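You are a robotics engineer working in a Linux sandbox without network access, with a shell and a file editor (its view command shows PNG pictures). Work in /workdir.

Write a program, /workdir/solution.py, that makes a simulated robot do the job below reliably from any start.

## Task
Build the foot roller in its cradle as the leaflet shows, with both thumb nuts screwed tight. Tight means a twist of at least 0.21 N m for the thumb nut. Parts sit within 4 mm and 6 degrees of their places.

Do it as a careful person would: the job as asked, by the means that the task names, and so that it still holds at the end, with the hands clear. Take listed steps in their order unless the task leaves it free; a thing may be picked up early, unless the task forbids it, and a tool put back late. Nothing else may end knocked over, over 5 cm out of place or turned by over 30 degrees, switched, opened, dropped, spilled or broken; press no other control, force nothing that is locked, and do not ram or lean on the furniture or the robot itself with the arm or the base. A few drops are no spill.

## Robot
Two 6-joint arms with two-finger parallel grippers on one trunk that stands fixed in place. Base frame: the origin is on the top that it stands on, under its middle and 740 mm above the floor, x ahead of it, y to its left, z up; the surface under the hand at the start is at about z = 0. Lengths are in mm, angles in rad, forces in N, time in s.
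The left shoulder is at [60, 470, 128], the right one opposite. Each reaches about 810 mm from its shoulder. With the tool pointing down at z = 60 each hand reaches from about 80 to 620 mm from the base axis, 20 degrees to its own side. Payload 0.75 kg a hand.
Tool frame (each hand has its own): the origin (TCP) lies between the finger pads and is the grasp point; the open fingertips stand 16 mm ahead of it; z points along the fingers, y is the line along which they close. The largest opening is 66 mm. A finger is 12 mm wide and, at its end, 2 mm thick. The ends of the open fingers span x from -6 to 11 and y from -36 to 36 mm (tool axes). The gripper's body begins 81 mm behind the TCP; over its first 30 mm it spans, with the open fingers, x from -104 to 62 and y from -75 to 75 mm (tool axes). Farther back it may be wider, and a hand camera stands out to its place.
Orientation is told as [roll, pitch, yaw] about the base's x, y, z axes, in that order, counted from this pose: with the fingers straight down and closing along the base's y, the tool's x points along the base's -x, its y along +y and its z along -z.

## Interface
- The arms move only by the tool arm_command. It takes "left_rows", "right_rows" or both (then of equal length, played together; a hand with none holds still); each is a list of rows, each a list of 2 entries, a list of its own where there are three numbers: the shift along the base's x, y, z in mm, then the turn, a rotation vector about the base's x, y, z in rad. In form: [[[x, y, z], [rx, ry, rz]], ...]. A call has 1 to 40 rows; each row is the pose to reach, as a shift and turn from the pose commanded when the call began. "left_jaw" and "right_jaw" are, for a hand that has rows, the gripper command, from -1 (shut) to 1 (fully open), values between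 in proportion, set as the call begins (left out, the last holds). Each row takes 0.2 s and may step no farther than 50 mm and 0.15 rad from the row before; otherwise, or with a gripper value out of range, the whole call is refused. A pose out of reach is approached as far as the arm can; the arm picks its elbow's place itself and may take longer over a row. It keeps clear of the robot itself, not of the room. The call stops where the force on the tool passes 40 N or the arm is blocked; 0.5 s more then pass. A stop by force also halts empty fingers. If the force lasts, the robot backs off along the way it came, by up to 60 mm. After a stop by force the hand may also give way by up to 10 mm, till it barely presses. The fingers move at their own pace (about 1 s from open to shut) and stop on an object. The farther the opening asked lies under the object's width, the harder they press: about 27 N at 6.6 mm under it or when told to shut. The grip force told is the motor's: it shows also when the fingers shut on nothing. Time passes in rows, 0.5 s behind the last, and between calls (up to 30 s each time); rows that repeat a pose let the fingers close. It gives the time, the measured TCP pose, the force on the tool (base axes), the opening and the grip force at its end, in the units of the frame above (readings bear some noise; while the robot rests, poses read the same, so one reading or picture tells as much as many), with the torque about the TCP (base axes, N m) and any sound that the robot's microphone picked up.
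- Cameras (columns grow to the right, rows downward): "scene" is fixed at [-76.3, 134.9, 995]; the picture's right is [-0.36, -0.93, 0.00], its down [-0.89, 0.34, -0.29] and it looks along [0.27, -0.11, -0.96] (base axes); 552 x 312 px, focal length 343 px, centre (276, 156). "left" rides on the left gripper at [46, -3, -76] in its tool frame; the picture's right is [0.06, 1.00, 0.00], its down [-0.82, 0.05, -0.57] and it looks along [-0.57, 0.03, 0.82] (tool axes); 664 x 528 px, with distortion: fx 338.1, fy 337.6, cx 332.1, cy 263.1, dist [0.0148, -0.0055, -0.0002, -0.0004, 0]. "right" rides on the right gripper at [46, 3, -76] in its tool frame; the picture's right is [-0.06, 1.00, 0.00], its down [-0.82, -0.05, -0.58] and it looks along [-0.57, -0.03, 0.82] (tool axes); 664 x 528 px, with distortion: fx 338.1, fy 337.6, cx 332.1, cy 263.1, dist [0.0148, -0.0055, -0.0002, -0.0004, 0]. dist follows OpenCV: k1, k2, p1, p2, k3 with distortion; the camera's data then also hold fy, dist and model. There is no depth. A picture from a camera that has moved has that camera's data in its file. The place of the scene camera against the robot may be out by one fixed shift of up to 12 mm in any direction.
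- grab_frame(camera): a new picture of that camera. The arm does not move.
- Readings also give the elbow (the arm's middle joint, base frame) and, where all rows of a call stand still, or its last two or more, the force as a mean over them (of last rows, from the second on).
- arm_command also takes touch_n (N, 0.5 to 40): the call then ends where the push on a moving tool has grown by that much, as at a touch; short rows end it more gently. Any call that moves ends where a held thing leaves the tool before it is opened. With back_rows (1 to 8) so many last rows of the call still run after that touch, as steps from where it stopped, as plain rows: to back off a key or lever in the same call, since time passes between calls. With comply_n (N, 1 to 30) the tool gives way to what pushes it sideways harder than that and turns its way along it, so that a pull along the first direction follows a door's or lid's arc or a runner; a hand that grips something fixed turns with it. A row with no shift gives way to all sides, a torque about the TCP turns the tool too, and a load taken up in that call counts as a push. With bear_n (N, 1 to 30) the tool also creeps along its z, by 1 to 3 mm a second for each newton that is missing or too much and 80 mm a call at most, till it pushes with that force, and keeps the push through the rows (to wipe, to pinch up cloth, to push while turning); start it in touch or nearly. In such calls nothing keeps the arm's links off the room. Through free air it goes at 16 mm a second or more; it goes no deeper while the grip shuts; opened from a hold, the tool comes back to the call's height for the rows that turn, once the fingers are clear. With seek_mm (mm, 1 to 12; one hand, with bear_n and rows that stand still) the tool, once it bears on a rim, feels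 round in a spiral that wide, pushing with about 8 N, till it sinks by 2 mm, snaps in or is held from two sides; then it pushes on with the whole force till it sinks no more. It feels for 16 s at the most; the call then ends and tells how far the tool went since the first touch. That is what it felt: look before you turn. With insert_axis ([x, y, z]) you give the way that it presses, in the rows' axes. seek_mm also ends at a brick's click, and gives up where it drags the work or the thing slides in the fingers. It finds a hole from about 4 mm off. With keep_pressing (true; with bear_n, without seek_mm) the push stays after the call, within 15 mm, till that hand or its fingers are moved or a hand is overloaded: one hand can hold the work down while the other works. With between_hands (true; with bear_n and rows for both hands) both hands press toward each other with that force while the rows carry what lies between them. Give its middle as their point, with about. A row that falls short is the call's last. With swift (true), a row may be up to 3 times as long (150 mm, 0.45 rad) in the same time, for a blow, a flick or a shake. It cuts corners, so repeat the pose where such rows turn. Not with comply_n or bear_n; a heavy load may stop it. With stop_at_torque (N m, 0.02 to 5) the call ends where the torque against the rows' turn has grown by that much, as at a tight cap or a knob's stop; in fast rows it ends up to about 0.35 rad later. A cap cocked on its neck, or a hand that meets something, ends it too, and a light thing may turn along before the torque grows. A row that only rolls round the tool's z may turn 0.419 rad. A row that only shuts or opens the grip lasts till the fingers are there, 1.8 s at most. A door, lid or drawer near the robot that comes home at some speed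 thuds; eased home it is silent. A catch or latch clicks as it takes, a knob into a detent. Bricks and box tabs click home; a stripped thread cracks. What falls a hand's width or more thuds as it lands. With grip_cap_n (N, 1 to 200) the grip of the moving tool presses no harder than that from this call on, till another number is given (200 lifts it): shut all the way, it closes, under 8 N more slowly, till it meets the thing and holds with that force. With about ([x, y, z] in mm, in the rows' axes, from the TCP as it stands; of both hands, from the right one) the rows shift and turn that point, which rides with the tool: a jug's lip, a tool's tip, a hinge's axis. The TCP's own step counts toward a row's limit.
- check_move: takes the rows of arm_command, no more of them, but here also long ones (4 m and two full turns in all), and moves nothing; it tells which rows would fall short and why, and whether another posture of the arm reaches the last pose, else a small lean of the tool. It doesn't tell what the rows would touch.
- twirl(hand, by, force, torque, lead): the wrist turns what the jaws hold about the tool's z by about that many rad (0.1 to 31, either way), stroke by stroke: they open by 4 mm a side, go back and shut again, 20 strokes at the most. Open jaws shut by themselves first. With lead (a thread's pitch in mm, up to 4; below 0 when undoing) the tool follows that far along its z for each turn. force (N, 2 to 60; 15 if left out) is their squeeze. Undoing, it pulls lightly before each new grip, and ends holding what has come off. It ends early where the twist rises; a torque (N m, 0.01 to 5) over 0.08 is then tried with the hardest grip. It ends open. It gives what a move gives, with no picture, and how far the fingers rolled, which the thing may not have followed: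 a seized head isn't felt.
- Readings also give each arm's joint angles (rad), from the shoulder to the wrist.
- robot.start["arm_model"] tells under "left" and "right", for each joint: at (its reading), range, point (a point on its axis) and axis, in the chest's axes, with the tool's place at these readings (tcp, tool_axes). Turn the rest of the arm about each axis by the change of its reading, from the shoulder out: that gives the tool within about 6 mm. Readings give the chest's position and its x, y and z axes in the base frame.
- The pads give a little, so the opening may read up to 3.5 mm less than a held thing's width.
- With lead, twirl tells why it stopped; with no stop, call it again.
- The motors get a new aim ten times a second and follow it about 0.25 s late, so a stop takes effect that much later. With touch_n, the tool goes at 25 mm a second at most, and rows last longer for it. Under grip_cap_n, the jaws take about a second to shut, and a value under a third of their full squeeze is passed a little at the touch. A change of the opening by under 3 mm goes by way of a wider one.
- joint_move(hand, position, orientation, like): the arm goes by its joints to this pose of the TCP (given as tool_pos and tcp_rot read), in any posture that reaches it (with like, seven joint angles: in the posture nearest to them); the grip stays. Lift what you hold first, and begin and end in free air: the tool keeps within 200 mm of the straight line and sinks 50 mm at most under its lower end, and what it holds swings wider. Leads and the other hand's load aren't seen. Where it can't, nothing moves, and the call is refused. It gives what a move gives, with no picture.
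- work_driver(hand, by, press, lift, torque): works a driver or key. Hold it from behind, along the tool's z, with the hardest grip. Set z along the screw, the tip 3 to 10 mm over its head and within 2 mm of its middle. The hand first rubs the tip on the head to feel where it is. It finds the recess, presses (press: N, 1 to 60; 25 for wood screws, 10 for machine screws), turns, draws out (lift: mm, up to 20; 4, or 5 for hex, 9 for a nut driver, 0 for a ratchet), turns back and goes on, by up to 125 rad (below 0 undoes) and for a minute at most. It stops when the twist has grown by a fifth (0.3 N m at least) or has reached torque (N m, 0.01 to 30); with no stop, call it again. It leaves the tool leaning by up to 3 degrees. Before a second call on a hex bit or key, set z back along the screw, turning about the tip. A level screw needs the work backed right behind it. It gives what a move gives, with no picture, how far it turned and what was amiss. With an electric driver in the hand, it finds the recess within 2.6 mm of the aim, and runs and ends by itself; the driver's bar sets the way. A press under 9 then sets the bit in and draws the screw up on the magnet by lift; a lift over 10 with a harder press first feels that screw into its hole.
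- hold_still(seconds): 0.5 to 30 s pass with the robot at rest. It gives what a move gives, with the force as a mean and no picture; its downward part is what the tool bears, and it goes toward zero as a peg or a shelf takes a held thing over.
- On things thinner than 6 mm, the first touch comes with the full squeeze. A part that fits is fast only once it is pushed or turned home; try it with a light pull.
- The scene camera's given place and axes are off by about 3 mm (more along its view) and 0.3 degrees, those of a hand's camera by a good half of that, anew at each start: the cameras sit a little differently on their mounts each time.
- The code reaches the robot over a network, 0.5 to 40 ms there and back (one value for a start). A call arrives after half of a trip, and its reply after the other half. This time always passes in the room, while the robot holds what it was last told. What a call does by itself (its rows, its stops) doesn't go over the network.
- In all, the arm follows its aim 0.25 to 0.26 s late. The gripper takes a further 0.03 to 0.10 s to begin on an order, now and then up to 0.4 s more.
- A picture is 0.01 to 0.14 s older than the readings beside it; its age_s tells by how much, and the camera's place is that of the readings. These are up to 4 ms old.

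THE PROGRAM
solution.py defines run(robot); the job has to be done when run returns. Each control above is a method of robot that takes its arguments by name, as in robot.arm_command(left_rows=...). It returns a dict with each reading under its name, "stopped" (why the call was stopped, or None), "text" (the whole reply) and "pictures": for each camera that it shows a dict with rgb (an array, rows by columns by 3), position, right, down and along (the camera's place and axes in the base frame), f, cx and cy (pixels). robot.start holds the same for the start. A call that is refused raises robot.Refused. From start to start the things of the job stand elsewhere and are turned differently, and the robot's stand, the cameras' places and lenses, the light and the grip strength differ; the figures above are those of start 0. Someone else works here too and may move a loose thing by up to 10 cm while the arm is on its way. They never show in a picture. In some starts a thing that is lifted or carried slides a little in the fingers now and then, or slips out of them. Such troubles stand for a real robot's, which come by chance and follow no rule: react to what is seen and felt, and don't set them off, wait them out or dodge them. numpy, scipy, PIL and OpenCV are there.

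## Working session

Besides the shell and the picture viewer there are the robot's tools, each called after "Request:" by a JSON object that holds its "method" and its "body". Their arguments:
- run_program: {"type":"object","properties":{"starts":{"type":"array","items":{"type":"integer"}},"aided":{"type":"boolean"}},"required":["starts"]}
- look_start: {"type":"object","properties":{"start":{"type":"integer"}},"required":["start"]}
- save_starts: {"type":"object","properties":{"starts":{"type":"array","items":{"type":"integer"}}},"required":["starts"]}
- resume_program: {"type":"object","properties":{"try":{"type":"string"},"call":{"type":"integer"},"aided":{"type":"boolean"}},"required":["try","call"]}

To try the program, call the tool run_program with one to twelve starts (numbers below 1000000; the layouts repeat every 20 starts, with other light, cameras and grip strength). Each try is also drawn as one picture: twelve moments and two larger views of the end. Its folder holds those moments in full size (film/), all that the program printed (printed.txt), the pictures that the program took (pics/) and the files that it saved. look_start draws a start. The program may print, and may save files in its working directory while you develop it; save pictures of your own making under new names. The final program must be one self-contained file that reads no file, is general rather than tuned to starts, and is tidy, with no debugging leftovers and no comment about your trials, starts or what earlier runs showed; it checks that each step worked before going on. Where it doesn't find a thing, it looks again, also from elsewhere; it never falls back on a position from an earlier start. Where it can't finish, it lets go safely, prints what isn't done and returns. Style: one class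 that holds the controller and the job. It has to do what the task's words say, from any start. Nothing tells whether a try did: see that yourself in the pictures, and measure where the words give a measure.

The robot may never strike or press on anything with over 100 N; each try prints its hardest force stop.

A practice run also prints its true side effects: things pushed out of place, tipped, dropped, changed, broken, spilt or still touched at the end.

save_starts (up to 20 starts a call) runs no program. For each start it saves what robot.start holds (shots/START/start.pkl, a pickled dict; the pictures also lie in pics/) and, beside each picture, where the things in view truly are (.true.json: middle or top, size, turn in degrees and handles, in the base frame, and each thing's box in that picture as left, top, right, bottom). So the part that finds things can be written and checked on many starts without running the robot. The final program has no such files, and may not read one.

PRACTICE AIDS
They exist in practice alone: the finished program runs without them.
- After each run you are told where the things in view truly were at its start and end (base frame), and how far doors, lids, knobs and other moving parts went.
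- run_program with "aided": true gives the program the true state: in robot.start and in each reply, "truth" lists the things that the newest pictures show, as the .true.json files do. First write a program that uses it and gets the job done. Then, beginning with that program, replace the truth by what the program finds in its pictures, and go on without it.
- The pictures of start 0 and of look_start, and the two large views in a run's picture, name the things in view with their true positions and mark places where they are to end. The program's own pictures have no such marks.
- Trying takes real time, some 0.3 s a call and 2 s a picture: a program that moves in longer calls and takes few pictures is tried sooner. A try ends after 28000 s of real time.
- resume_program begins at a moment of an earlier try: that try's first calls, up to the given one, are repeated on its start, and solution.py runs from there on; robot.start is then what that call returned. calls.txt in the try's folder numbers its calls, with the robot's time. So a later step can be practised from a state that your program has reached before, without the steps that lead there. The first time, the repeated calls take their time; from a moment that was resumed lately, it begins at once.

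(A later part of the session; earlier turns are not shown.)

```bash
cd /workdir/dev; cat src/a_base.py src/b_vision.py
```

```text
"""Builds the foot roller in its cradle: axles, rollers, beads, upper cheek, thumb nuts.

The frame in the cradle serves as a calibration target: fitting its outline in the hand
pictures tells how far each arm's joints and camera lie from their readings.  Every part is
found in pictures, looked at again before it is gripped, measured in the fingers, steered over
its place, felt into it, and checked in a picture afterwards.  Lengths are in mm, angles in rad;
poses are 4 x 4 matrices in the base frame.
"""
from types import SimpleNamespace

import cv2
import numpy as np
from numpy.linalg import inv, norm
from scipy.optimize import least_squares
from scipy.spatial.transform import Rotation

from devlog import LOG, TRUTH, SHOW, CHECKPOINT #DEV
# ---- The robot

HANDS = ("left", "right")
OTHER = {"left": "right", "right": "left"}
SIDE = {"left": 1, "right": -1}
UP = np.array([0.0, 0.0, 1.0])
FINGERS_DOWN = np.diag([-1.0, 1.0, -1.0])
UPPER_ARM, ELBOW_KINK, FOREARM, HAND_LENGTH = 305.85, 0.19595, 300.0, 199.8
WRIST_SPAN = (150.0, 594.0)     # usable distance from shoulder to wrist
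FULL_OPENING = 66.0
FINGERTIP = 16.0
TRAIL = np.array([3.5, 11.0, 6.0, 1.0, 1.5, 4.0]) / 1000    # a joint stops this far behind its aim
BEND_RANGE, ROLL_RANGE = 2.14, 2.9

# ---- The kit

CRADLE_HALF, CRADLE_TOP = (134.4, 39.4), 11.3
CHEEK_HALF, CHEEK_THICK = (100.0, 24.0), 14.0
DECK = 26.0                     # top of the lower cheek
PITCH, HOLE_RADIUS = 46.0, 4.27
POST_AT, POST_RADIUS, POST_TOP = 83.4, 7.9, 125.5
STUD_RADIUS, STUD_TOP, STUD_HOLE_RADIUS = 2.8, 148.2, 3.5
AXLE_LENGTH, TENON = 125.0, 13.0
AXLE_TOP = DECK + AXLE_LENGTH - TENON
HOLDER_HALF, HOLDER_TOP, HOLDER_PITCH, HOLDER_FLOOR = (75.0, 30.0), 36.0, 45.0, 6.0
LEAFLET_WIDTH, LEAFLET_HEIGHT, LEAFLET_LEAN = 420.0, 265.0, 134.0
SIDE_WALL, BACK_WALL, TABLE_EDGE = 595.0, 425.0, 385.0      # from the cradle, which is screwed down
TIGHT, TIGHTEN_TO = 0.21, 0.31           # a thumb nut's twist in N m: the least, and the aim

# Colours as (log red/green, log green/blue, log green), counted from the table's.
COLOUR = {
    "cradle": (0.31, 0.25, 0.0), "cheek": (0.68, 0.22, -0.6), "post": (0.75, 0.40, -1.1),
    "stud": (0.36, 1.1, -0.3), "axle": (0.37, 0.34, -0.4), "holder": (0.40, 0.29, -0.3),
    "roller": (0.47, 0.45, -0.1), "bead": (0.64, 0.05, -1.0), "nut": (0.45, 0.42, -0.1),
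    "paper": (0.15, 0.05, 0.55),
}
COLOUR_WEIGHT = np.array([1.0, 0.6, 0.2], np.float32)
BARE_AXLE = (0.0, 1.0, 0.35, 0.06)      # the plane between an axle's colours and a bead's

# Turned parts as convex profiles of (radius, height), from the foot up.
PROFILE = {
    "roller": [[(16, 0), (18.4, 2.6), (18.4, 46.6), (16, 49.2)]],
    "bead": [[(13.5, 0), (17.6, 4), (17.6, 28.8), (13.5, 32.8)]],
    "nut": [[(10.5, 0), (10.5, 7)], [(13, 7), (15, 9), (15, 18.5), (14.2, 20.3), (12.5, 21)]],
    "axle": [[(2.3, 0), (4, 3.5), (4, TENON)],
             [(5.4, TENON), (6, TENON + 0.6), (6, AXLE_LENGTH - TENON - 0.6),
              (5.4, AXLE_LENGTH - TENON)],
             [(4, AXLE_LENGTH - TENON), (4, AXLE_LENGTH - 3.5), (2.3, AXLE_LENGTH)]],
    "post": [[(POST_RADIUS, DECK), (POST_RADIUS, POST_TOP)]],
    "stud": [[(STUD_RADIUS, POST_TOP), (STUD_RADIUS, STUD_TOP - 1), (2.0, STUD_TOP)]],
}
HEIGHT = {kind: pieces[-1][-1][1] for kind, pieces in PROFILE.items()} | {"cheek": CHEEK_THICK}
FOOT = {kind: pieces[0][0][1] for kind, pieces in PROFILE.items()}
RADIUS = {"roller": 18.5, "bead": 18.5, "nut": 15.0, "axle": 6.0, "cheek": CHEEK_HALF[1]}
BORES = {"roller": [(0, 6.75), (HEIGHT["roller"], 6.75)],       # their mouths as (height, radius)
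         "bead": [(0, 6.75), (HEIGHT["bead"], 6.75)], "nut": [(0, 3.0)]}
KINDS = ("axle", "roller", "bead", "cheek", "nut")
SLACK = dict.fromkeys(KINDS, 1.8) | {"bead": 4.5}       # pixels that a near outline may be off by

# The leaflet's steps: each part and the place of its foot, in the frame's axes.
STEPS = ([("axle", (k * PITCH, 0, DECK - TENON)) for k in (-1, 0, 1)]
         + [("roller", (k * PITCH, 0, DECK + level * HEIGHT["roller"]))
            for level in (0, 1) for k in (-1, 1)]
         + [("bead", (0, 0, DECK + level * HEIGHT["bead"])) for level in (0, 1, 2)]
         + [("cheek", (0, 0, POST_TOP))]
         + [("nut", (k * POST_AT, 0, POST_TOP + CHEEK_THICK)) for k in (-1, 1)])

# How each part is gripped: a point between the pads (tool frame) and its height on the part.
GRIP = {"axle": ((2.3, 0, 8), 90.0), "roller": ((2.3, 0, 8), 38.0), "bead": ((2.3, 0, 8), 21.0),
        "cheek": ((2.3, 0, 12), 7.0), "nut": ((1.0, 0, 8), 14.5)}

# How a part may have moved in the fingers: (slid down, swung about the pads).
SLIPS = ([(slide, 0) for slide in range(-4, 21, 4)]
         + [(0, swing) for swing in (-0.3, -0.15, 0.15, 0.3)])

# Where a part's foot must find its way onto a peg or into a hole: (height, miss that it forgives).
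GATES = {"axle": [(DECK, 1.6)], "roller": [(AXLE_TOP, 3.5), (AXLE_TOP - TENON, 1.3)],
         "bead": [(AXLE_TOP, 3.5), (AXLE_TOP - TENON, 1.3)],
         "cheek": [(STUD_TOP, 1.1), (AXLE_TOP - 2, 1.6)], "nut": [(STUD_TOP, 1.1)]}

# From how far beyond and above its first gate the held part's place is looked at.
LOOKOUT = {"axle": (0, 16), "roller": (28, 22), "bead": (28, 22), "cheek": (0, 16), "nut": (28, 14)}

# How far the hand may lean from a gripped part's axis: to fit it, and to move it on the table.
LEANS = (0.0, 0.08, 0.16, -0.1, 0.24, 0.32, -0.2, 0.4, -0.3)
TABLE_LEANS = LEANS + (-0.45, 0.55, -0.6, 0.7, -0.75)

# Where the left hand looks from (x, y, z, yaw, lean); the right one mirrors it.
SURVEY = [(250, 260, 280, -0.5, -0.15), (300, 330, 280, 0.1, 0.0), (200, 300, 290, -1.5, -0.2),
          (170, 290, 290, 0.0, -0.15)]
WIDER_SURVEY = [(390, 420, 270, -0.4, 0.0), (110, 260, 290, -2.2, -0.1),
                (270, 300, 290, 1.3, -0.1), (300, 420, 280, -1.4, 0.0), (210, 130, 270, 0.0, -0.1),
                (300, 170, 270, -2.6, 0.0)]
PARKED = (310, 410, 250, -0.5, 0.0)

# How a hand looks at a point: (turn from the arm's own direction, height, lean).
FRAME_VIEWS = [(0.0, 230, 0.0), (1.1, 215, 0.0), (2.0, 200, 0.0), (0.9, 195, 0.25),
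               (0.2, 195, 0.4), (-0.6, 200, 0.1)]
CHECK_VIEWS = [(1.1, 210, 0.25), (1.1, 215, 0.0), (0.2, 210, 0.4), (1.8, 215, 0.1)]
SEARCH_VIEWS = [(0.0, 240, 0.0), (1.6, 230, 0.05), (-1.4, 230, 0.05)]
CLOSE_VIEWS = [(0.0, 130, 0.2), (1.5, 130, 0.2), (-1.3, 130, 0.2)]


# ---- Poses

def unit(v):
    return v / (norm(v, axis=-1, keepdims=True) + 1e-12)


def rot(vector):
    return cv2.Rodrigues(np.asarray(vector, float))[0]


def pose(position=(0, 0, 0), axes=np.eye(3)):
    T = np.eye(4)
    T[:3, :3], T[:3, 3] = axes, position
    return T


def flat_pose(x, y, yaw=0.0, z=0.0):
    return pose((x, y, z), rot((0, 0, yaw)))


def apply(T, points):
    return np.asarray(points, float) @ T[:3, :3].T + T[:3, 3]


def shifted(T, shift):
    return pose(T[:3, 3] + shift, T[:3, :3])


def nudged(T, step, pivot=None):
    """T shifted by step[:3] and turned by step[3:] about the pivot (its own origin if None)."""
    pivot = T[:3, 3] if pivot is None else pivot
    turn = rot(step[3:])
    return pose(pivot + step[:3] + turn @ (T[:3, 3] - pivot), turn @ T[:3, :3])


def gap(A, B):
    """The step that nudges A onto B."""
    return np.r_[B[:3, 3] - A[:3, 3], Rotation.from_matrix(B[:3, :3] @ A[:3, :3].T).as_rotvec()]


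def paced(corners, step):
    """Poses along the lines between corner poses, at most step apart and closer at both ends."""
    ways = [gap(a, b) for a, b in zip(corners, corners[1:])]
    ends = np.cumsum([0] + [max(norm(way[:3]) / step, norm(way[3:]) / 0.135, 1e-6) for way in ways])
    count = int(ends[-1] + 1.6)
    speeds = np.minimum(1, 0.4 + 0.4 * np.minimum(np.arange(count), np.arange(count)[::-1]))
    speeds = np.insert(speeds, count // 2, 1.0) if speeds.sum() < ends[-1] else speeds
    stops = np.interp(np.cumsum(speeds) * ends[-1] / speeds.sum(), ends, np.arange(len(ends)))
    legs = np.minimum(stops.astype(int), len(ways) - 1)
    return [nudged(corners[leg], (stop - leg) * ways[leg]) for leg, stop in zip(legs, stops)]


def wrap(angle, period=2 * np.pi):
    return (angle + period / 2) % period - period / 2


def heading(v):
    return np.arctan2(v[1], v[0])


def tilt(T):
    return np.arccos(np.clip(T[2, 2], -1, 1))


def lies(T):
    """Whether a part with this pose lies on its side."""
    return abs(T[2, 2]) < 0.5


def tool_axes(yaw, lean=0.0):
    """Fingers down, the camera looking along yaw, the fingertips swung that way by lean."""
    return rot((0, 0, yaw)) @ rot((0, -lean, 0)) @ FINGERS_DOWN


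# ---- Arm kinematics (joints: waist, shoulder, elbow, forearm roll, wrist bend, hand roll)

def link_poses(shoulder, q):
    T, links = pose(shoulder), []
    for turn, length in (((0, 0, q[0]), 0), ((0, q[1] + ELBOW_KINK, 0), 0),
                         ((0, q[2] - ELBOW_KINK, 0), UPPER_ARM), ((0, 0, q[3]), FOREARM),
                         ((0, q[4], 0), 0), ((0, 0, q[5]), HAND_LENGTH)):
        T = T @ pose((0, 0, length), rot(turn))
        links.append(T)
    return links


def forward(shoulder, q):
    return link_poses(shoulder, q)[-1]


def jacobian(shoulder, q, point):
    """How a point that rides with the tool moves with each joint."""
    return np.array([np.cross(T[:3, axis], point - T[:3, 3])
                     for T, axis in zip(link_poses(shoulder, q), (2, 1, 1, 2, 1, 2))]).T


def stretch(shoulder, T):
    return norm(T[:3, 3] - HAND_LENGTH * T[:3, 2] - shoulder)


def inverse(shoulder, T):
    """Joint angles for a tool pose, with the elbow up and the wrist bent down."""
    wrist = T[:3, 3] - HAND_LENGTH * T[:3, 2] - shoulder
    cosine = (wrist @ wrist - UPPER_ARM ** 2 - FOREARM ** 2) / (2 * UPPER_ARM * FOREARM)
    bend = np.arccos(np.clip(cosine, -1, 1))
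    upper = (np.arctan2(norm(wrist[:2]), wrist[2])
             - np.arctan2(FOREARM * np.sin(bend), UPPER_ARM + FOREARM * np.cos(bend)))
    R = (rot((0, 0, heading(wrist))) @ rot((0, upper + bend, 0))).T @ T[:3, :3]
    return np.array([heading(wrist), upper - ELBOW_KINK, bend + ELBOW_KINK, heading(R[:, 2]),
                     tilt(R), np.arctan2(R[2, 1], -R[2, 0])])


def sag(q):
    """How far the arm's own weight pulls the joints past their aim."""
    fore = np.sin(q[1] + q[2])
    return np.array([0, 0.016 * np.sin(q[1] + ELBOW_KINK) + 0.010 * fore, 0.008 * fore, 0, 0, 0])


# ---- Feeling for a hole

def next_try(misses, catch):
    """Where to aim, from where the hole was seen, after landing beside it at these places."""
    span = np.arange(-6, 6.01, 0.25)
    x, y = np.meshgrid(span, span)
    chance = (1 + x * x + y * y) ** -2.5
    for miss in misses:
        chance *= 1 - 0.85 * np.exp(-(np.hypot(x - miss[0], y - miss[1]) / catch) ** 4)
    chance = cv2.GaussianBlur(chance, (0, 0), 2.5)
    at = np.unravel_index(chance.argmax(), chance.shape)
    return np.array([x[at], y[at], 0])


# ---- Pictures

def project(view, camera, points):
    local = (np.asarray(points, float) - camera[:3, 3]) @ camera[:3, :3]
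    depth = np.maximum(local[..., 2], 1.0)
    x, y = local[..., 0] / depth, local[..., 1] / depth
    k1, k2, p1, p2, k3 = view.dist
    r2 = np.minimum(x * x + y * y, 2.0)
    gain = 1 + r2 * (k1 + r2 * (k2 + r2 * k3))
    bent = np.stack([x * gain + 2 * p1 * x * y + p2 * (r2 + 2 * x * x),
                     y * gain + 2 * p2 * x * y + p1 * (r2 + 2 * y * y)], -1)
    return np.clip(bent * view.focal + view.centre, -30000, 30000)


def sample(image, pixels):
    """The image at sub-pixel places of any array shape; zero outside it."""
    flat = np.asarray(pixels, np.float32).reshape(-1, 2)
    grid = np.vstack([flat, np.zeros((256 - len(flat) % 256, 2), np.float32)]).reshape(-1, 256, 2)
    values = cv2.remap(image, grid, None, cv2.INTER_LINEAR).reshape((-1,) + image.shape[2:])
    return values[:len(flat)].reshape(np.shape(pixels)[:-1] + image.shape[2:])


def blank(mask, view, camera, points, margin=0):
    """Clears the picture of the points' convex hull from a mask."""
    depth = (points - camera[:3, 3]) @ camera[:3, 2] - 8
    front, back = depth > 0, depth <= 0
    if not front.any():
        return
    share = depth[front, None] / (depth[front, None] - depth[back])
    cuts = points[front, None] + share[..., None] * (points[back] - points[front, None])
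    points = np.concatenate([points[front], cuts.reshape(-1, 3)])
    hull = cv2.convexHull(project(view, camera, points).round().astype(np.int32))
    cv2.fillConvexPoly(mask, hull, 0)
    if margin:
        cv2.polylines(mask, [hull], True, 0, 2 * margin)


def finger_hulls(opening):
    """Convex pieces of both fingers, in the tool frame."""
    blade = ([(x, y, 15.5) for x in (-3, 7.5) for y in (0, 2)]
             + [(x, y, -30) for x in (-16.5, 21.5) for y in (1.5, 17)]
             + [(x, y, -50) for x in (-23, 28) for y in (2, 20)])
    root = [(x, y, z) for x, z in ((-23, -50), (28, -50), (31, -58), (28, -66), (-23, -66))
            for y in (2, 21)]
    return [(np.array(piece) + (0, opening / 2, 0)) * (1, side, 1)
            for piece in (blade, root) for side in (1, -1)]


def make_view(picture, tool=None, opening=None):
    """A picture with its camera, the mask of what the fingers leave free, and its colours."""
    rgb = np.asarray(picture["rgb"], np.float32)
    axes = np.array([picture["right"], picture["down"], picture["along"]]).T
    view = SimpleNamespace(
        focal=np.array([picture["f"], picture.get("fy", picture["f"])]),
        centre=np.array([picture["cx"], picture["cy"]]), dist=picture.get("dist", np.zeros(5)),
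        camera=pose(picture["position"], Rotation.from_matrix(axes).as_matrix()),
        light=(rgb / 255) ** 2.2, free=np.ones(rgb.shape[:2], np.float32))
    if tool is not None:
        for hull in finger_hulls(opening):
            blank(view.free, view, view.camera, apply(tool, hull), margin=7)
    log = np.log(cv2.GaussianBlur(rgb, (0, 0), 0.8) + 4)
    colour = np.dstack([log[..., 0] - log[..., 1], log[..., 1] - log[..., 2], log[..., 1]])
    lit = colour[(view.free > 0) & (rgb[..., 1] >= min(40, np.median(rgb[..., 1])))][::7]
    warmth = lit[:, 0] - 0.35 * lit[:, 1]
    view.colour = colour - np.median(lit[warmth <= np.percentile(warmth, 15)], 0)
    return view


def unlikeness(colours, colour):
    return norm((colours - np.asarray(colour, np.float32)) * COLOUR_WEIGHT, axis=-1)


def likeness(view, name, width=0.17):
    """From 1 where the picture has that colour to -1 where it has not."""
    return np.clip(3 * (1 - unlikeness(view.colour, COLOUR[name]) / width), -1, 1)


# ---- Finding things in top-down maps

MAP_STEP = 3.0
MAP_X, MAP_Y = np.meshgrid(np.arange(-200, 800, MAP_STEP), np.arange(-680, 680, MAP_STEP))


def top_down(view, image, height):
    points = np.dstack([MAP_X, MAP_Y, np.full(MAP_X.shape, height)])
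    return sample(image, project(view, view.camera, points))


def best_matches(maps, pattern, size, yaws=(0.0,), count=1, apart=25.0):
    """The flat poses at which pattern(x, y), one layer a map, fits best, as (score, pose)."""
    span = np.arange(-round(size / MAP_STEP), round(size / MAP_STEP) + 1) * MAP_STEP
    x, y = np.meshgrid(span, span)
    best, best_yaw = np.full(MAP_X.shape, -9, np.float32), np.zeros(MAP_X.shape)
    for yaw in yaws:
        layers = np.float32(pattern(x * np.cos(yaw) + y * np.sin(yaw),
                                    y * np.cos(yaw) - x * np.sin(yaw)))
        score = sum(cv2.filter2D(m, -1, layer, borderType=cv2.BORDER_CONSTANT)
                    for m, layer in zip(maps, layers)) / abs(layers).sum()
        best_yaw[score > best] = yaw
        best = np.maximum(best, score)
    found = []
    for _ in range(count):
        at = np.unravel_index(best.argmax(), best.shape)
        found.append((float(best[at]), flat_pose(MAP_X[at], MAP_Y[at], best_yaw[at])))
        best[np.hypot(MAP_X - MAP_X[at], MAP_Y - MAP_Y[at]) < apart] = -9
    return found


def in_box(x, y, half, grow=0.0):
    return 1.0 * ((abs(x) < half[0] + grow) & (abs(y) < half[1] + grow))


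def slab_pattern(half):
    return lambda x, y: [2 * in_box(x, y, half) - in_box(x, y, half, 16)]


def patch_pattern(half):
    def pattern(x, y):
        inside, around = in_box(x, y, half), in_box(x, y, half, 18) - in_box(x, y, half, 6)
        return [inside / inside.sum() - around / around.sum()]
    return pattern


def frame_pattern(x, y):
    cheek, cradle = in_box(x, y, CHEEK_HALF), in_box(x, y, CRADLE_HALF)
    return [2 * cheek - cradle, 1.5 * cradle - 1.5 * cheek - 0.5 * in_box(x, y, CRADLE_HALF, 16)]


def disc_pattern(kind):
    def pattern(x, y):
        r = np.hypot(x, y)
        middle = 1.0 if kind == "nut" else -2.0
        return [np.select([r < 5.5, r < 8, r < RADIUS[kind] - 2, r < RADIUS[kind] + 2, r < 27],
                          [middle, max(middle, 0), 1, 0, -0.5])]
    return pattern


def leaflet_pattern(x, y):
    """The sheet's foot: paper behind the line x = 0, none in front of it or beside it."""
    return [2 * in_box(x - 20, y, (20, LEAFLET_WIDTH / 2))
            - in_box(x, y, (40, LEAFLET_WIDTH / 2 + 30))]


# ---- Outlines: arrays of edge points, each (place, tangent, outward direction, colour inside)

def edge_points(places, tangents, outward, name):
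    return np.stack(np.broadcast_arrays(places, tangents, outward, COLOUR[name]), 1).astype(float)


def line_edge(a, b, outward, name, step=5.0):
    a, b = np.asarray(a, float), np.asarray(b, float)
    count = max(1, int(norm(b - a) / step))
    share = (np.arange(count)[:, None] + 0.5) / count
    return edge_points(a + share * (b - a), unit(b - a), outward, name)


def spokes(count):
    angles = np.arange(count) * 2 * np.pi / count
    return np.c_[np.cos(angles), np.sin(angles), 0 * angles]


def hole_edge(centre, radius, name, count=14):
    out = spokes(count)
    return edge_points(centre + radius * out, np.cross(UP, out), -out, name)


def behind(eye, places, rod):
    """Which places a rod (end, end, radius) hides from the eye."""
    a, b, radius = rod
    axis, start, ray = unit(b - a), eye - a, places - eye
    rise = ray @ axis + 1e-9
    ends = np.sort([-(start @ axis) / rise, (norm(b - a) - start @ axis) / rise], 0)
    first, last = np.maximum(ends[0], 0), np.minimum(ends[1], 1)
    start, ray = start - (start @ axis) * axis, ray - rise[:, None] * axis
    nearest = np.clip(-(ray @ start) / ((ray * ray).sum(1) + 1e-9), first, last)
    return (last > first) & (norm(start + nearest[:, None] * ray, axis=1) < radius)


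def unhidden(eye, edges, rods):
    for rod in rods:
        edges = edges[~behind(eye, edges[:, 0], rod)]
    return edges


def turned_outline(eye, kind):
    """The silhouette of a turned part that stands on the origin."""
    pieces, edges = PROFILE[kind], []
    rods = [(UP * (p[0][1] + 0.3), UP * (p[-1][1] - 0.3), max(p)[0] + 0.3) for p in pieces]
    for index, piece in enumerate(pieces):
        corners = np.array([(0, piece[0][1])] + piece + [(0, piece[-1][1])])
        normals = unit(np.diff(corners, axis=0))[:, ::-1] * (1, -1)
        out, own = spokes(int(12 + 2 * max(piece)[0])), []
        for (r, z), below, above in zip(piece, normals, normals[1:]):
            sight = np.c_[out @ eye - r, np.full(len(out), eye[2] - z)]
            rim = out[(sight @ below) * (sight @ above) < 0]
            between = below + above
            own.append(edge_points(r * rim + z * UP, np.cross(UP, rim),
                                   between[0] * rim + between[1] * UP, kind))
        for (r, low), (r_above, high) in zip(piece, piece[1:]):
            if r == r_above and norm(eye[:2]) > r + 8:
                for side in (1, -1):
                    angle = heading(eye) + side * np.arccos(r / norm(eye[:2]))
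                    flank = np.array([np.cos(angle), np.sin(angle), 0])
                    own.append(line_edge(r * flank + low * UP, r * flank + high * UP, flank, kind,
                                         step=1.5 + (high - low) / 35))
        edges.append(unhidden(eye, np.concatenate(own), rods[:index] + rods[index + 1:]))
    edges += [hole_edge(z * UP, radius, kind, int(4.8 * radius)) for z, radius in BORES.get(kind, ())
              if (eye[2] - z) * (1 if z else -1) > 0.25 * norm(eye[:2])]
    return np.concatenate(edges)


def slab_outline(eye, half, top, name, foot=0.0, step=6.0):
    """The silhouette of a box on the origin: its far top edges and its near foot edges."""
    edges = []
    for across in (0, 1):
        out, along = np.eye(3)[across], np.eye(3)[1 - across] * (half[1 - across] - 4)
        for side in (1, -1):
            height = foot if side * eye[across] > half[across] else top
            if height is not None:
                middle = side * half[across] * out + height * UP
                edges.append(line_edge(middle - along, middle + along, side * out, name, step))
    return np.concatenate(edges)


def moved_outline(outline, eye, shift):
    edges = outline(eye - shift)
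    edges[:, 0] += shift
    return edges


def cheek_outline(eye):
    holes = [hole_edge((k * PITCH, 0, CHEEK_THICK), HOLE_RADIUS, "cheek", 20) for k in (-1, 0, 1)]
    holes += [hole_edge((k * POST_AT, 0, CHEEK_THICK), STUD_HOLE_RADIUS, "cheek") for k in (-1, 1)]
    half = np.array(CHEEK_HALF) - 0.3
    return np.concatenate(holes + [slab_outline(eye, half, CHEEK_THICK - 0.6, "cheek", 0.6, 4.0)])


def part_outline(kind):
    return cheek_outline if kind == "cheek" else lambda eye: turned_outline(eye, kind)


def stocked_axle_outline(eye):
    edges = turned_outline(eye, "axle")
    return edges[edges[:, 0, 2] > HOLDER_TOP - HOLDER_FLOOR]


def holder_outline(eye):
    return slab_outline(eye, HOLDER_HALF, HOLDER_TOP, "holder", HOLDER_TOP)


def leaflet_outline(_):
    side = np.array([0, LEAFLET_WIDTH / 2, 0])
    slope = np.array([LEAFLET_LEAN, 0, LEAFLET_HEIGHT]) / 2
    return np.concatenate([line_edge(-side, side, -unit(slope), "paper", 12)]
                          + [line_edge(end, end + slope, unit(end), "paper")
                             for end in (-side, side)])


def part_rods(kind, T, margin=1.0):
    """Rods that stand for a part as something that hides others."""
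    if kind == "cheek":
        x, z = CHEEK_HALF[0] + margin, CHEEK_THICK / 2
        return [(apply(T, (-x, y, z)), apply(T, (x, y, z)), z + 1 + margin)
                for y in (-18, -9, 0, 9, 18)]
    return [(apply(T, piece[0][1] * UP), apply(T, piece[-1][1] * UP), max(piece)[0] + margin)
            for piece in PROFILE[kind]]


def frame_outline(eye, built=()):
    """The frame in its cradle, with the parts (kind, place) that are built onto it."""
    edges = [slab_outline(eye, CRADLE_HALF, CRADLE_TOP, "cradle", None),
             slab_outline(eye, np.array(CHEEK_HALF) - 0.1, DECK - 0.7, "cheek", None)]
    edges += [hole_edge((k * PITCH, 0, DECK), HOLE_RADIUS, "cheek") for k in (-1, 0, 1)]
    parts = [(kind, np.array([k * POST_AT, 0, 0])) for kind in ("post", "stud") for k in (-1, 1)]
    parts += built
    rods = [part_rods(kind, pose(place)) for kind, place in parts]
    edges = [unhidden(eye, np.concatenate(edges), sum(rods, []))]
    for index, (kind, place) in enumerate(parts):
        own = moved_outline(part_outline(kind), eye, place)
        own = own[own[:, 0, 2] > max(DECK, place[2] + FOOT.get(kind, 0)) + 1]
        edges.append(unhidden(eye, own, sum(rods[:index] + rods[index + 1:], [])))
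    return np.concatenate(edges)


# ---- Fitting outlines to pictures

def find_edges(view, pixels, normals, colours, reach):
    """How far along each normal its colour ends, to a fraction of a pixel, and whether it does."""
    steps = np.arange(-reach - 3, reach + 3.01, 0.5)
    sideways = np.array([-1.0, 0, 1])[:, None] * (normals[:, ::-1] * (1, -1))[:, None, None]
    strip = pixels[:, None, None] + steps[:, None, None] * normals[:, None, None] + sideways
    seen = sample(view.colour, strip).mean(2)
    off = np.minimum(unlikeness(seen, colours[:, None]), 0.5)
    change = np.minimum(unlikeness(seen[:, 10:-2], seen[:, 2:-10]), 0.6)
    free = sample(view.free, strip[:, :, 1]) > 0.99
    score = (0.6 * (off[:, 10:-2] - off[:, 2:-10]) + 0.4 * change) * free[:, 12:] * free[:, :-12]
    steps = steps[6:-6]
    each, best = np.arange(len(pixels)), np.argmax(score * (1 - 0.3 * (steps / reach) ** 2), 1)
    light = sample(view.light, strip[each[:, None], best[:, None] + np.arange(13)]).mean(2)
    across = unit(light[:, 10:].mean(1) - light[:, :3].mean(1))
    place = (np.arange(12) - 5.5) / 2
    slope = np.diff(np.einsum("ntc,nc->nt", light, across), axis=1) * np.exp(-place ** 2 / 18)
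    slope = np.maximum(slope - 0.4 * slope.max(1, keepdims=True), 0) + 1e-12
    found = (score[each, best] > 0.035) & (abs(steps[best]) < reach)
    return steps[best] + slope @ place / slope.sum(1), found


def match_edges(view, outline, body, reach, rods):
    """The body's edge points that should show, with their normals and the edges found for them."""
    eye = view.camera[:3, 3]
    edges = outline(apply(inv(body), eye))
    edges[:, :3] = edges[:, :3] @ body[:3, :3].T
    edges[:, 0] += body[:3, 3]
    edges = unhidden(eye, edges, rods)
    edges = edges[sample(view.free, project(view, view.camera, edges[:, 0])) > 0.99]
    places = edges[:, 0]
    pixels, ahead, outside = (project(view, view.camera, places + 0.1 * way)
                              for way in (0, edges[:, 1], edges[:, 2]))
    normals = unit(ahead - pixels)[:, ::-1] * (1, -1)
    normals *= np.sign(((outside - pixels) * normals).sum(1))[:, None]
    offsets, found = find_edges(view, pixels, normals, edges[:, 3], reach)
    return places, normals, pixels + offsets[:, None] * normals, found


def fit_outline(views, outline, guess, spread, reaches, rods=(), pivot=None, axes=np.eye(3),
                slack=1.2):
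    """Fits a body's pose, guessed within the spread (along the axes, and about them at the pivot).

    Gives the pose, how many edge points lie within slack pixels of an edge, their share of those
    that should show, and the information matrix that the pictures gave.
    """
    pivot = guess[:3, 3] if pivot is None else pivot
    basis = np.kron(np.eye(2), axes)
    prior = basis @ np.diag(1 / np.square(spread, dtype=float)) @ basis.T
    step = np.zeros(6)
    for reach in reaches:
        body = nudged(guess, step, pivot)
        matches = [match_edges(view, outline, body, reach, rods) for view in views]
        found = np.concatenate([match[3] for match in matches])
        for scale in np.maximum(reach * np.array([0.5, 0.3, 0.2, 0.15]), 0.4 * slack):
            change, errors, rows = nudged(guess, step, pivot) @ inv(body), [], []
            for view, (places, normals, targets, _) in zip(views, matches):
                places = apply(change, places)
                probes = places[:, None] + 0.05 * np.vstack([np.zeros(3), np.eye(3)])
                along = np.einsum("nkc,nc->nk", project(view, view.camera, probes), normals)
                slope = (along[:, 1:] - along[:, :1]) / 0.05
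                errors.append(along[:, 0] - (targets * normals).sum(1))
                rows.append(np.c_[slope, np.cross(places - pivot - step[:3], slope)])
            errors, rows = np.concatenate(errors), np.concatenate(rows)
            weighted = rows.T * found / (1 + (errors / scale) ** 2) ** 1.5
            information = weighted @ rows
            step -= np.linalg.solve(information + prior, weighted @ errors + prior @ step)
    count = int((found & (abs(errors) < slack)).sum())
    return SimpleNamespace(pose=nudged(guess, step, pivot), count=count,
                           share=count / max(len(errors), 1), information=information)
```

```bash
cd /workdir/dev; cat src/c_room.py src/d_ctrl.py
```

```text
# ---- Keeping clear: obstacles are balls (x, y, z, radius), the hand is a set of boxes

HAND_BALLS = np.array([(0, 0, -20, 50), (0, 40, -95, 50), (0, -40, -95, 50), (-75, 0, -118, 50),
                       (0, 0, -190, 55)], float)
FOREARM_BOXES = np.array([((-42, -42, 0), (42, 42, FOREARM + 30))])


def balls_along(a, b, radius):
    a, b = np.asarray(a, float), np.asarray(b, float)
    places = np.linspace(a, b, int(norm(b - a) / max(radius, 6)) + 2)
    return np.c_[places, np.full(len(places), radius)]


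def balls_over(corner, side_a, side_b, step):
    rows = np.linspace(corner, np.add(corner, side_b), int(norm(side_b) / step) + 2)
    places = np.concatenate([np.linspace(row, row + side_a, int(norm(side_a) / step) + 2)
                             for row in rows])
    return np.c_[places, np.full(len(places), 1.0)]


def slab_balls(half, top):
    return balls_over((-half[0], -half[1], top), (2 * half[0], 0, 0), (0, 2 * half[1], 0), 13)


def placed_balls(T, balls):
    return np.c_[apply(T, balls[:, :3]), balls[:, 3]]


def part_balls(kind):
    if kind == "cheek":
        return slab_balls(CHEEK_HALF, CHEEK_THICK)
    if kind == "axle":
        return balls_along(6 * UP, (AXLE_LENGTH - 5) * UP, 6)
    ring = np.c_[(RADIUS[kind] - 6) * spokes(9), np.full(9, 6)]
    return np.concatenate([ring + (0, 0, z, 0) for z in np.arange(HEIGHT[kind] - 5, 0, -13)])


def frame_balls():
    balls = [slab_balls(CRADLE_HALF, CRADLE_TOP), slab_balls(np.add(CHEEK_HALF, 8), DECK - 3)]
    for x in (-POST_AT, POST_AT):
        balls += [balls_along((x, 0, DECK), (x, 0, POST_TOP - 5), 8.5),
                  balls_along((x, 0, POST_TOP), (x, 0, STUD_TOP - 2), 3.5)]
    return np.concatenate(balls)


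def leaflet_balls():
    half, top = LEAFLET_WIDTH / 2, np.array([LEAFLET_LEAN, 0, LEAFLET_HEIGHT])
    props = [balls_along(share * top + (0, y, 0), (195, y, 0), 8)
             for y in (-half, half) for share in (0, 0.25, 0.5, 0.75)]
    return np.concatenate([balls_over((0, -half, 0), (0, LEAFLET_WIDTH, 0), top, 18)] + props)


def mast_balls():
    return np.concatenate([balls_along((0, 0, 10), (0, 0, 55), 50),
                           balls_along((0, 0, 70), (-130, -20, 600), 26)])


def wall_balls():
    corner, height = (BACK_WALL, -SIDE_WALL, 10), (0, 0, 500)
    return np.concatenate([balls_over(corner, (-800, 0, 0), height, 25),
                           balls_over(corner, (0, 1300, 0), height, 25)])


def hand_boxes(opening):
    """Boxes (low corner, high corner) round the fingers, camera, gripper and wrist."""
    boxes = [((33, -14, -92), (60, 14, -66)), ((-36, -76, -118), (36, 76, -81)),
             ((-116, -34, -146), (-36, 34, -92)), ((-38, -36, -235), (38, 36, -118))]
    for z, z_end, wide, thick in ((4, 16, 8, 6), (-10, 4, 12, 11), (-28, -10, 18, 16),
                                  (-45, -28, 24, 20), (-81, -45, 29, 22)):
        for side in (1, -1):
            low, high = sorted((side * opening / 2, side * (opening / 2 + thick)))
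            boxes.append(((2.3 - wide, low, z), (2.3 + wide, high, z_end)))
    return np.array(boxes, float)


def part_boxes(kind):
    x, y = CHEEK_HALF if kind == "cheek" else (RADIUS[kind],) * 2
    return np.array([((-x, -y, 0), (x, y, HEIGHT[kind]))])


def clearance(boxes, T, balls):
    """The least distance, up to 40 mm, between boxes in the frame T and the balls."""
    local = (balls[:, :3] - T[:3, 3]) @ T[:3, :3]
    margin = 40 + balls[:, 3:]
    near = ((local > boxes[:, 0].min(0) - margin) & (local < boxes[:, 1].max(0) + margin)).all(1)
    beyond = np.maximum(boxes[:, 0] - local[near, None], local[near, None] - boxes[:, 1])
    distance = norm(np.maximum(beyond, 0), axis=2) + np.minimum(beyond.max(2), 0)
    return (distance - balls[near, 3:]).min(initial=40.0)


def lowest(boxes, T):
    """The height of the lowest corner of boxes in the frame T."""
    return (boxes * T[2, :3]).min(1).sum(1).min() + T[2, 3]


def middle(part):
    return apply(part.pose, HEIGHT[part.kind] / 2 * UP)


def resting(kind, pitch):
    """The pose of a part that is pitched along x and touches the table, its middle at the origin."""
    T = pose(axes=rot((0, pitch, 0))) @ pose(-HEIGHT[kind] / 2 * UP)
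    return shifted(T, -lowest(part_boxes(kind), T) * UP)


def rests(kind):
    """Poses to try for a fallen part whose patch lies along the x axis, as (pose, propped up)."""
    level, quarters = np.pi / 2, np.arange(8 if kind == "nut" else 4) * np.pi / 4
    if kind in ("axle", "cheek"):
        flat, slopes = (level, (0, -0.2, 0.2, -0.4, 0.4)) if kind == "axle" else (0, (0, -0.1, 0.1))
        ways = [(shift, 0, flat, slope) for slope in slopes for shift in (0, -16, 16)]
    else:
        ways = [(0, 0, end, 0) for end in quarters[::4]]
        ways += [(0, yaw, level, slope) for yaw in quarters for slope in (0, -0.2, 0.2)]
    return [(flat_pose(shift, 0, yaw) @ resting(kind, pitch + slope), slope != 0)
            for shift, yaw, pitch, slope in ways]


def slab_corners(T, half, top):
    return apply(T, [(x * half[0], y * half[1], z) for x in (-1, 1) for y in (-1, 1)
                     for z in (0, top)])


def part_corners(part):
    return slab_corners(part.pose, part_boxes(part.kind)[0, 1], HEIGHT[part.kind])


def grip_on(kind, yaw, lean):
    """The tool's pose in the frame of the upright part that it grips."""
    pads, height = GRIP[kind]
    axes = tool_axes(yaw, lean)
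    return pose(height * UP - axes @ pads, axes)


def grip_poses(kind, at, lean):
    """Tool poses that grip a part, leant so far from its axis; with no lean given, by its ends."""
    if lean is None:
        turns = [tool_axes(heading(at[:, 2]) + side * np.pi / 2, swing)
                 for side in (-1, 1) for swing in (0, -0.3, 0.3, -0.6, 0.6)]
        centre = apply(at, HEIGHT[kind] / 2 * UP)
        return [pose(centre - axes @ GRIP[kind][0], axes) for axes in turns]
    step = np.pi if kind == "cheek" or lies(at) else np.pi / 16
    slides = (0, -27, 16) if kind == "axle" and abs(lean) > 1.2 else (0,)
    return [at @ shifted(grip_on(kind, yaw, lean), slide * UP)
            for yaw in np.arange(0, 6.2, step) for slide in slides]


def ways_to_grip(part, spot):
    """Poses of a part, and leans of the hand, for taking it to a spot (None: to the frame).

    A part is turned up or over by a hand that leans half of the way at either end of the carry.
    """
    if tilt(part.pose) < 0.4:
        leans = TABLE_LEANS if spot is not None else (0.0,) if part.kind == "nut" else LEANS
        return [(part.pose, lean) for lean in leans]
    if spot is None and part.kind != "axle":
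        return []
    ends, goal = [part.pose], 0 if spot is None else tilt(spot)
    if part.kind != "nut":
        ends.append(part.pose @ pose(HEIGHT[part.kind] * UP, rot((np.pi, 0, 0))))
    ways = [(at, side * ((tilt(at) + goal) / 2 + more))
            for more in (0, -0.1, 0.1, -0.2, 0.2) for side in (-1, 1) for at in ends]
    if goal and lies(part.pose) and part.kind != "axle":
        ways.append((part.pose, None))
    return ways


def by_ends(grip):
    return abs(grip[2, 1]) > 0.7


def grip_width(kind, grip):
    return HEIGHT[kind] if by_ends(grip) else 2 * RADIUS[kind]


def jaw_gap(kind, grip):
    return min(grip_width(kind, grip) + 20, FULL_OPENING)


def centred(in_tool, kind):
    """A part's pose in the tool frame after the shut pads have squared it between them."""
    pads, across = apply(in_tool, GRIP[kind][1] * UP), in_tool[:3, 1]
    if by_ends(inv(in_tool)):
        pads, across = apply(in_tool, HEIGHT[kind] / 2 * UP), in_tool[:3, 2]
    elif kind != "cheek":
        across = unit(np.eye(3)[1] - in_tool[1, 2] * in_tool[:3, 2])
    turn = np.cross(across, (0, np.sign(across[1]), 0))
    return nudged(in_tool, np.r_[0, -pads[1], 0, turn], pads)


class FootRollerBuilder:
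    """The controller of both arms and the job that they do."""

    def __init__(self, robot):
        self.robot = robot
        self.reading = robot.start
        chest = np.array(robot.start["chest position"])
        self.shoulder = {hand: chest.round() + robot.start["arm_model"][hand]["point"][1]
                         for hand in HANDS}
        self.joint_error = {hand: np.zeros(6) for hand in HANDS}
        self.mount_error = {hand: np.zeros(6) for hand in HANDS}
        self.mounts = {hand: [] for hand in HANDS}      # the camera in the tool frame, as read
        self.aim = {hand: self.unsagged(hand) for hand in HANDS}    # the pose last commanded
        self.unsure = set(HANDS)                        # hands whose aim is only guessed
        self.sightings = []                             # camera poses measured against the frame
        self.frame = self.holder = self.leaflet = None
        self.loose = []                                 # parts seen lying about
        self.last_seen = {}                             # where a part of a kind was lost sight of
        self.held = dict.fromkeys(HANDS)
        self.on_stud = None                             # how the nut now on a stud was gripped
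        self.built = []                                 # parts that sit in their places
        self.upset = False                              # the frame has left its cradle

    # ---- Where the hands are

    def read_tool(self, hand):
        turn = Rotation.from_euler("xyz", self.reading[hand + "_tcp_rot"]).as_matrix()
        return pose(self.reading[hand + "_tool_pos"], turn @ FINGERS_DOWN)

    def read_joints(self, hand):
        return inverse(self.shoulder[hand], self.read_tool(hand))

    def tool(self, hand):
        """Where the tool truly is."""
        return forward(self.shoulder[hand], self.read_joints(hand) + self.joint_error[hand])

    def joints_for(self, hand, tool):
        """What the joints read when the tool truly is there."""
        return inverse(self.shoulder[hand], tool) - self.joint_error[hand]

    def opening(self, hand):
        return self.reading[hand + "_opening"]

    def mount(self, hand):
        mean = np.mean(self.mounts[hand], 0)
        return pose(mean[:3, 3], Rotation.from_matrix(mean[:3, :3]).as_matrix())

    def bearing(self, hand, point):
        return heading(np.asarray(point)[:2] - self.shoulder[hand][:2])

    def elbow_free(self, hand, tool):
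        """Whether the elbow stays off the side wall, which may stand close by the shoulder."""
        wall = self.shoulder["right"][1] - 95 if self.frame is None else self.frame[1, 3] - SIDE_WALL
        return link_poses(self.shoulder[hand], inverse(self.shoulder[hand], tool))[2][1, 3] > wall + 75

    def forearm_free(self, hand, tool):
        links = link_poses(self.shoulder[hand], inverse(self.shoulder[hand], tool))
        return clearance(FOREARM_BOXES, links[2], mast_balls()) > 0

    def reaches(self, hand, tool, spare=0.0):
        q = self.joints_for(hand, tool)
        return (WRIST_SPAN[0] < stretch(self.shoulder[hand], tool) < WRIST_SPAN[1] - spare
                and q[1] < 1.18 and abs(q[3]) < 1.4 and 0.3 < q[4] < BEND_RANGE
                and abs(q[5]) < ROLL_RANGE
                and self.elbow_free(hand, tool) and self.forearm_free(hand, tool))

    # ---- Moving

    def unsagged(self, hand):
        """The aim that would put the tool where it is, were there no friction or load."""
        q = self.read_joints(hand)
        return forward(self.shoulder[hand], q - sag(q))

    def preload(self, hand):
        """How far friction, or what it bears on, holds the tool up."""
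        return self.unsagged(hand)[2, 3] - self.aim[hand][2, 3]

    def command(self, hand, aims, opening=None, **options):
        """Plays poses for the motors to aim at, a row each."""
        if opening is not None:
            options[hand + "_jaw"] = float(np.clip(2 * opening / FULL_OPENING - 1, -1, 1))
        for first in range(0, len(aims), 40):
            batch = aims[first:first + 40]
            rows = [gap(self.aim[hand], aim).reshape(2, 3).tolist() for aim in batch]
            self.reading = self.robot.arm_command(**{hand + "_rows": rows}, **options)
            self.aim[hand] = batch[-1]
            if self.reading["stopped"] or "out of reach" in self.reading["text"]:
                LOG('STOPPED',[l for l in self.reading['text'].split('\n') if 'stopped' in l or 'reach' in l],self.tool(hand)[:3,3])#DEV
                self.aim[hand] = self.unsagged(hand)
                self.unsure.add(hand)
                raise RuntimeError(self.reading["stopped"] or f"the {hand} hand fell short")

    def regain_aim(self, hand):
        """Commands the guessed aim outright, in free air, so that it is exactly known again."""
        aim = self.within_reach(hand, self.aim[hand])
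        angles = Rotation.from_matrix(aim[:3, :3] @ FINGERS_DOWN).as_euler("xyz")
        try:
            self.reading = self.robot.joint_move(
                hand=hand, position=aim[:3, 3].tolist(), orientation=angles.tolist(),
                like=self.reading[hand + "_joint angles"])
        except self.robot.Refused:
            LOG('REFUSED joint_move')#DEV
            return
        self.aim[hand] = self.unsagged(hand) if self.reading["stopped"] else aim
        if not self.reading["stopped"]:
            self.unsure.discard(hand)
        LOG('regain',gap(aim,self.unsagged(hand)),self.reading['stopped'])#DEV

    def move(self, hand, *path, step=40.0, **options):
        """Takes the tool along straight lines through true poses, easing in and out."""
        corners, q_last = [self.aim[hand]], self.read_joints(hand)
        for tool in path:
            q = self.joints_for(hand, tool)
            lead = np.clip(q - q_last, -TRAIL, TRAIL)
            corners.append(forward(self.shoulder[hand], q - sag(q) + lead))
            q_last = q
        self.command(hand, paced(corners, step), **options)

    def shift_joints(self, hand, change):
        """Changes the aims of some joints; friction keeps the others nearly still."""
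        q = inverse(self.shoulder[hand], self.aim[hand])
        step = gap(forward(self.shoulder[hand], q), forward(self.shoulder[hand], q + change))
        shares = np.linspace(0, 1, int(max(norm(step[:3]) / 45, norm(step[3:]) / 0.13)) + 2)[1:]
        self.command(hand, [nudged(self.aim[hand], share * step) for share in shares])

    def levers(self, hand, point):
        return jacobian(self.shoulder[hand], self.read_joints(hand) + self.joint_error[hand], point)

    def steer(self, hand, in_tool, goal, tolerance, reach=0.0):
        """Brings a pose that rides with the tool to where sink() would take it to the goal.

        Its turn is steered too if it has points that matter at some reach from its middle.
        """
        for attempt in range(12):
            now = self.tool(hand) @ in_tool
            way = goal[:3, 3] - now[:3, 3]
            levers = self.levers(hand, now[:3, 3] + way / 2)
            miss = (way - levers[:, 1] * way[2] / levers[2, 1])[:2]
            turn = wrap(heading(goal[:, 0]) - heading(now[:, 0]), np.pi)
            allowed = tolerance * max(1, attempt / 6)
            if max(norm(miss), abs(turn) * reach) < allowed:
                break
            change = np.zeros(6)
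            change[3:5] = np.linalg.solve(levers[:2, 3:5], 0.7 * miss + 0.1 * unit(miss))
            change[5] = -(turn + 0.002 * np.sign(turn)) * (abs(turn) * reach > 0.6 * allowed)
            self.shift_joints(hand, np.clip(change, -0.02, 0.02))
        LOG('steer',attempt,miss.round(2),'turn %.1f'%(turn*reach),'z',-way[2].round(1))#DEV

    def sink(self, hand, in_tool, height, slack=1.2, push=13.0):
        """Lowers a point of the tool by the shoulder alone, to a height or till it bears on a thing.

        Gives where the point gets to.
        """
        for _ in range(5):
            point, preload = apply(self.tool(hand), in_tool), self.preload(hand)
            if point[2] < height + slack or preload > push:
                break
            lever = -self.levers(hand, point)[2, 1]
            turn = (point[2] - height) / lever + max(0, TRAIL[1] - preload / lever)
            self.shift_joints(hand, np.eye(6)[1] * turn)
        return apply(self.tool(hand), in_tool)

    def hover(self, hand, in_tool, height):
        """Raises a point of the tool if it hangs under a height."""
        for _ in range(3):
            low = height - apply(self.tool(hand), in_tool)[2]
            if low <= 0:
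                break
            rise = min(low + 1 + max(2, 6 + self.preload(hand)), 30)
            self.command(hand, [shifted(self.aim[hand], rise * UP)])

    def set_jaws(self, hand, opening, **options):
        self.command(hand, [self.aim[hand]] * 3, opening=opening, **options)

    def roll(self, hand, angle, pace=0.41, **options):
        """Turns the tool about its own axis; tells whether a rise of the twist ended that early."""
        shares = np.linspace(0, 1, int(abs(angle) / pace) + 2)[1:]
        try:
            self.command(hand, [self.aim[hand] @ flat_pose(0, 0, s * angle) for s in shares],
                         **options)
        except RuntimeError as stop:
            if "torque" not in str(stop):
                raise
            return True
        return False

    # ---- Looking

    def look(self, camera):
        """A new picture, with the camera where it truly is."""
        picture = self.robot.grab_frame(camera=camera)["pictures"][camera]
        if camera not in HANDS:
            return make_view(picture)
        tool = self.read_tool(camera)
        view = make_view(picture, tool, self.opening(camera))
        view.hand, view.read = camera, view.camera
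        if len(self.mounts[camera]) < 8:
            self.mounts[camera].append(inv(tool) @ view.read)
        self.place_camera(view)
        return view

    def place_camera(self, view):
        hand, mount = view.hand, self.mount(view.hand)
        view.joints = inverse(self.shoulder[hand], view.read @ inv(mount))
        view.tool = forward(self.shoulder[hand], view.joints + self.joint_error[hand])
        view.camera = view.tool @ nudged(mount, self.mount_error[hand])

    # ---- Calibration on the frame

    def spot_frame(self, view):
        """The frame's pose as a picture alone shows it, if it does."""
        maps = [top_down(view, likeness(view, name, width) * view.free, 20)
                for name, width in (("cheek", 0.25), ("cradle", 0.16))]
        yaws = (np.arange(0, np.pi, 0.1) if self.frame is None
                else heading(self.frame[:, 0]) + np.arange(-0.24, 0.25, 0.04))
        (score, guess), = best_matches(maps, frame_pattern, 165, yaws)
        if score < 0.25:
            return None
        fits = [fit_outline([view], frame_outline, guess @ pose(axes=rot((roll, pitch, 0))),
                            (30, 30, 30, 0.1, 0.1, 0.1), (14, 12, 9, 6, 4, 3))
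                for roll, pitch in ((0, 0), (0.09, 0), (-0.09, 0), (0, 0.09), (0, -0.09))]
        fit = max(fits, key=lambda fit: fit.count)
        return fit if fit.count > 70 and fit.share > 0.5 else None

    def note_sighting(self, view, seen_frame, rods=()):
        """Keeps the camera pose that a picture of the frame gives, with its certainty."""
        tcp = view.tool[:3, 3]
        fit = fit_outline([view], frame_outline, seen_frame, (3, 3, 3, 0.02, 0.02, 0.02),
                          (5, 3, 3), rods, pivot=tcp)
        if fit.count < 70 or fit.share < 0.55:
            return False
        covariance = (inv(fit.information + np.diag([0.01] * 3 + [100] * 3))
                      + np.diag([0.25] * 3 + [0.0012] * 3) ** 2)
        self.sightings.append(SimpleNamespace(
            hand=view.hand, joints=view.joints, camera=inv(fit.pose) @ view.camera,
            weight=inv(np.linalg.cholesky(covariance))))
        return True

    def calibrate(self):
        """Solves for the joints' and mounts' errors and the frame's place from all sightings."""
        spread = np.tile([0.025, 0.015, 0.025, 0.06, 0.04, 0.05] + [1.1] * 3 + [0.003] * 3, 2)
        mounts = {hand: self.mount(hand) for hand in HANDS}

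        def residuals(x):
            errors = dict(zip(HANDS, (x[:24] * spread).reshape(2, 2, 6)))
            to_tool = {hand: inv(nudged(mounts[hand], errors[hand][1])) for hand in HANDS}
            frame = flat_pose(x[24], x[25], x[26] / 100)
            misses = np.array([
                s.weight @ gap(forward(self.shoulder[s.hand], s.joints + errors[s.hand][0]),
                               frame @ s.camera @ to_tool[s.hand]) for s in self.sightings])
            return misses

        x = np.r_[np.concatenate([np.r_[self.joint_error[hand], self.mount_error[hand]]
                                  for hand in HANDS]) / spread,
                  self.frame[:2, 3], 100 * heading(self.frame[:, 0])]
        trust = np.ones((len(self.sightings), 1))
        for _ in range(3):
            x = least_squares(lambda x: np.r_[(trust * residuals(x)).ravel(), x[:24]], x,
                              max_nfev=5, method="trf").x
            trust = 1 / np.hypot(1, norm(residuals(x), axis=1, keepdims=True) / 4)
        for hand, errors in zip(HANDS, (x[:24] * spread).reshape(2, 2, 6)):
            self.joint_error[hand], self.mount_error[hand] = errors
        self.frame = flat_pose(x[24], x[25], x[26] / 100)
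        return norm(residuals(x), axis=1)
```

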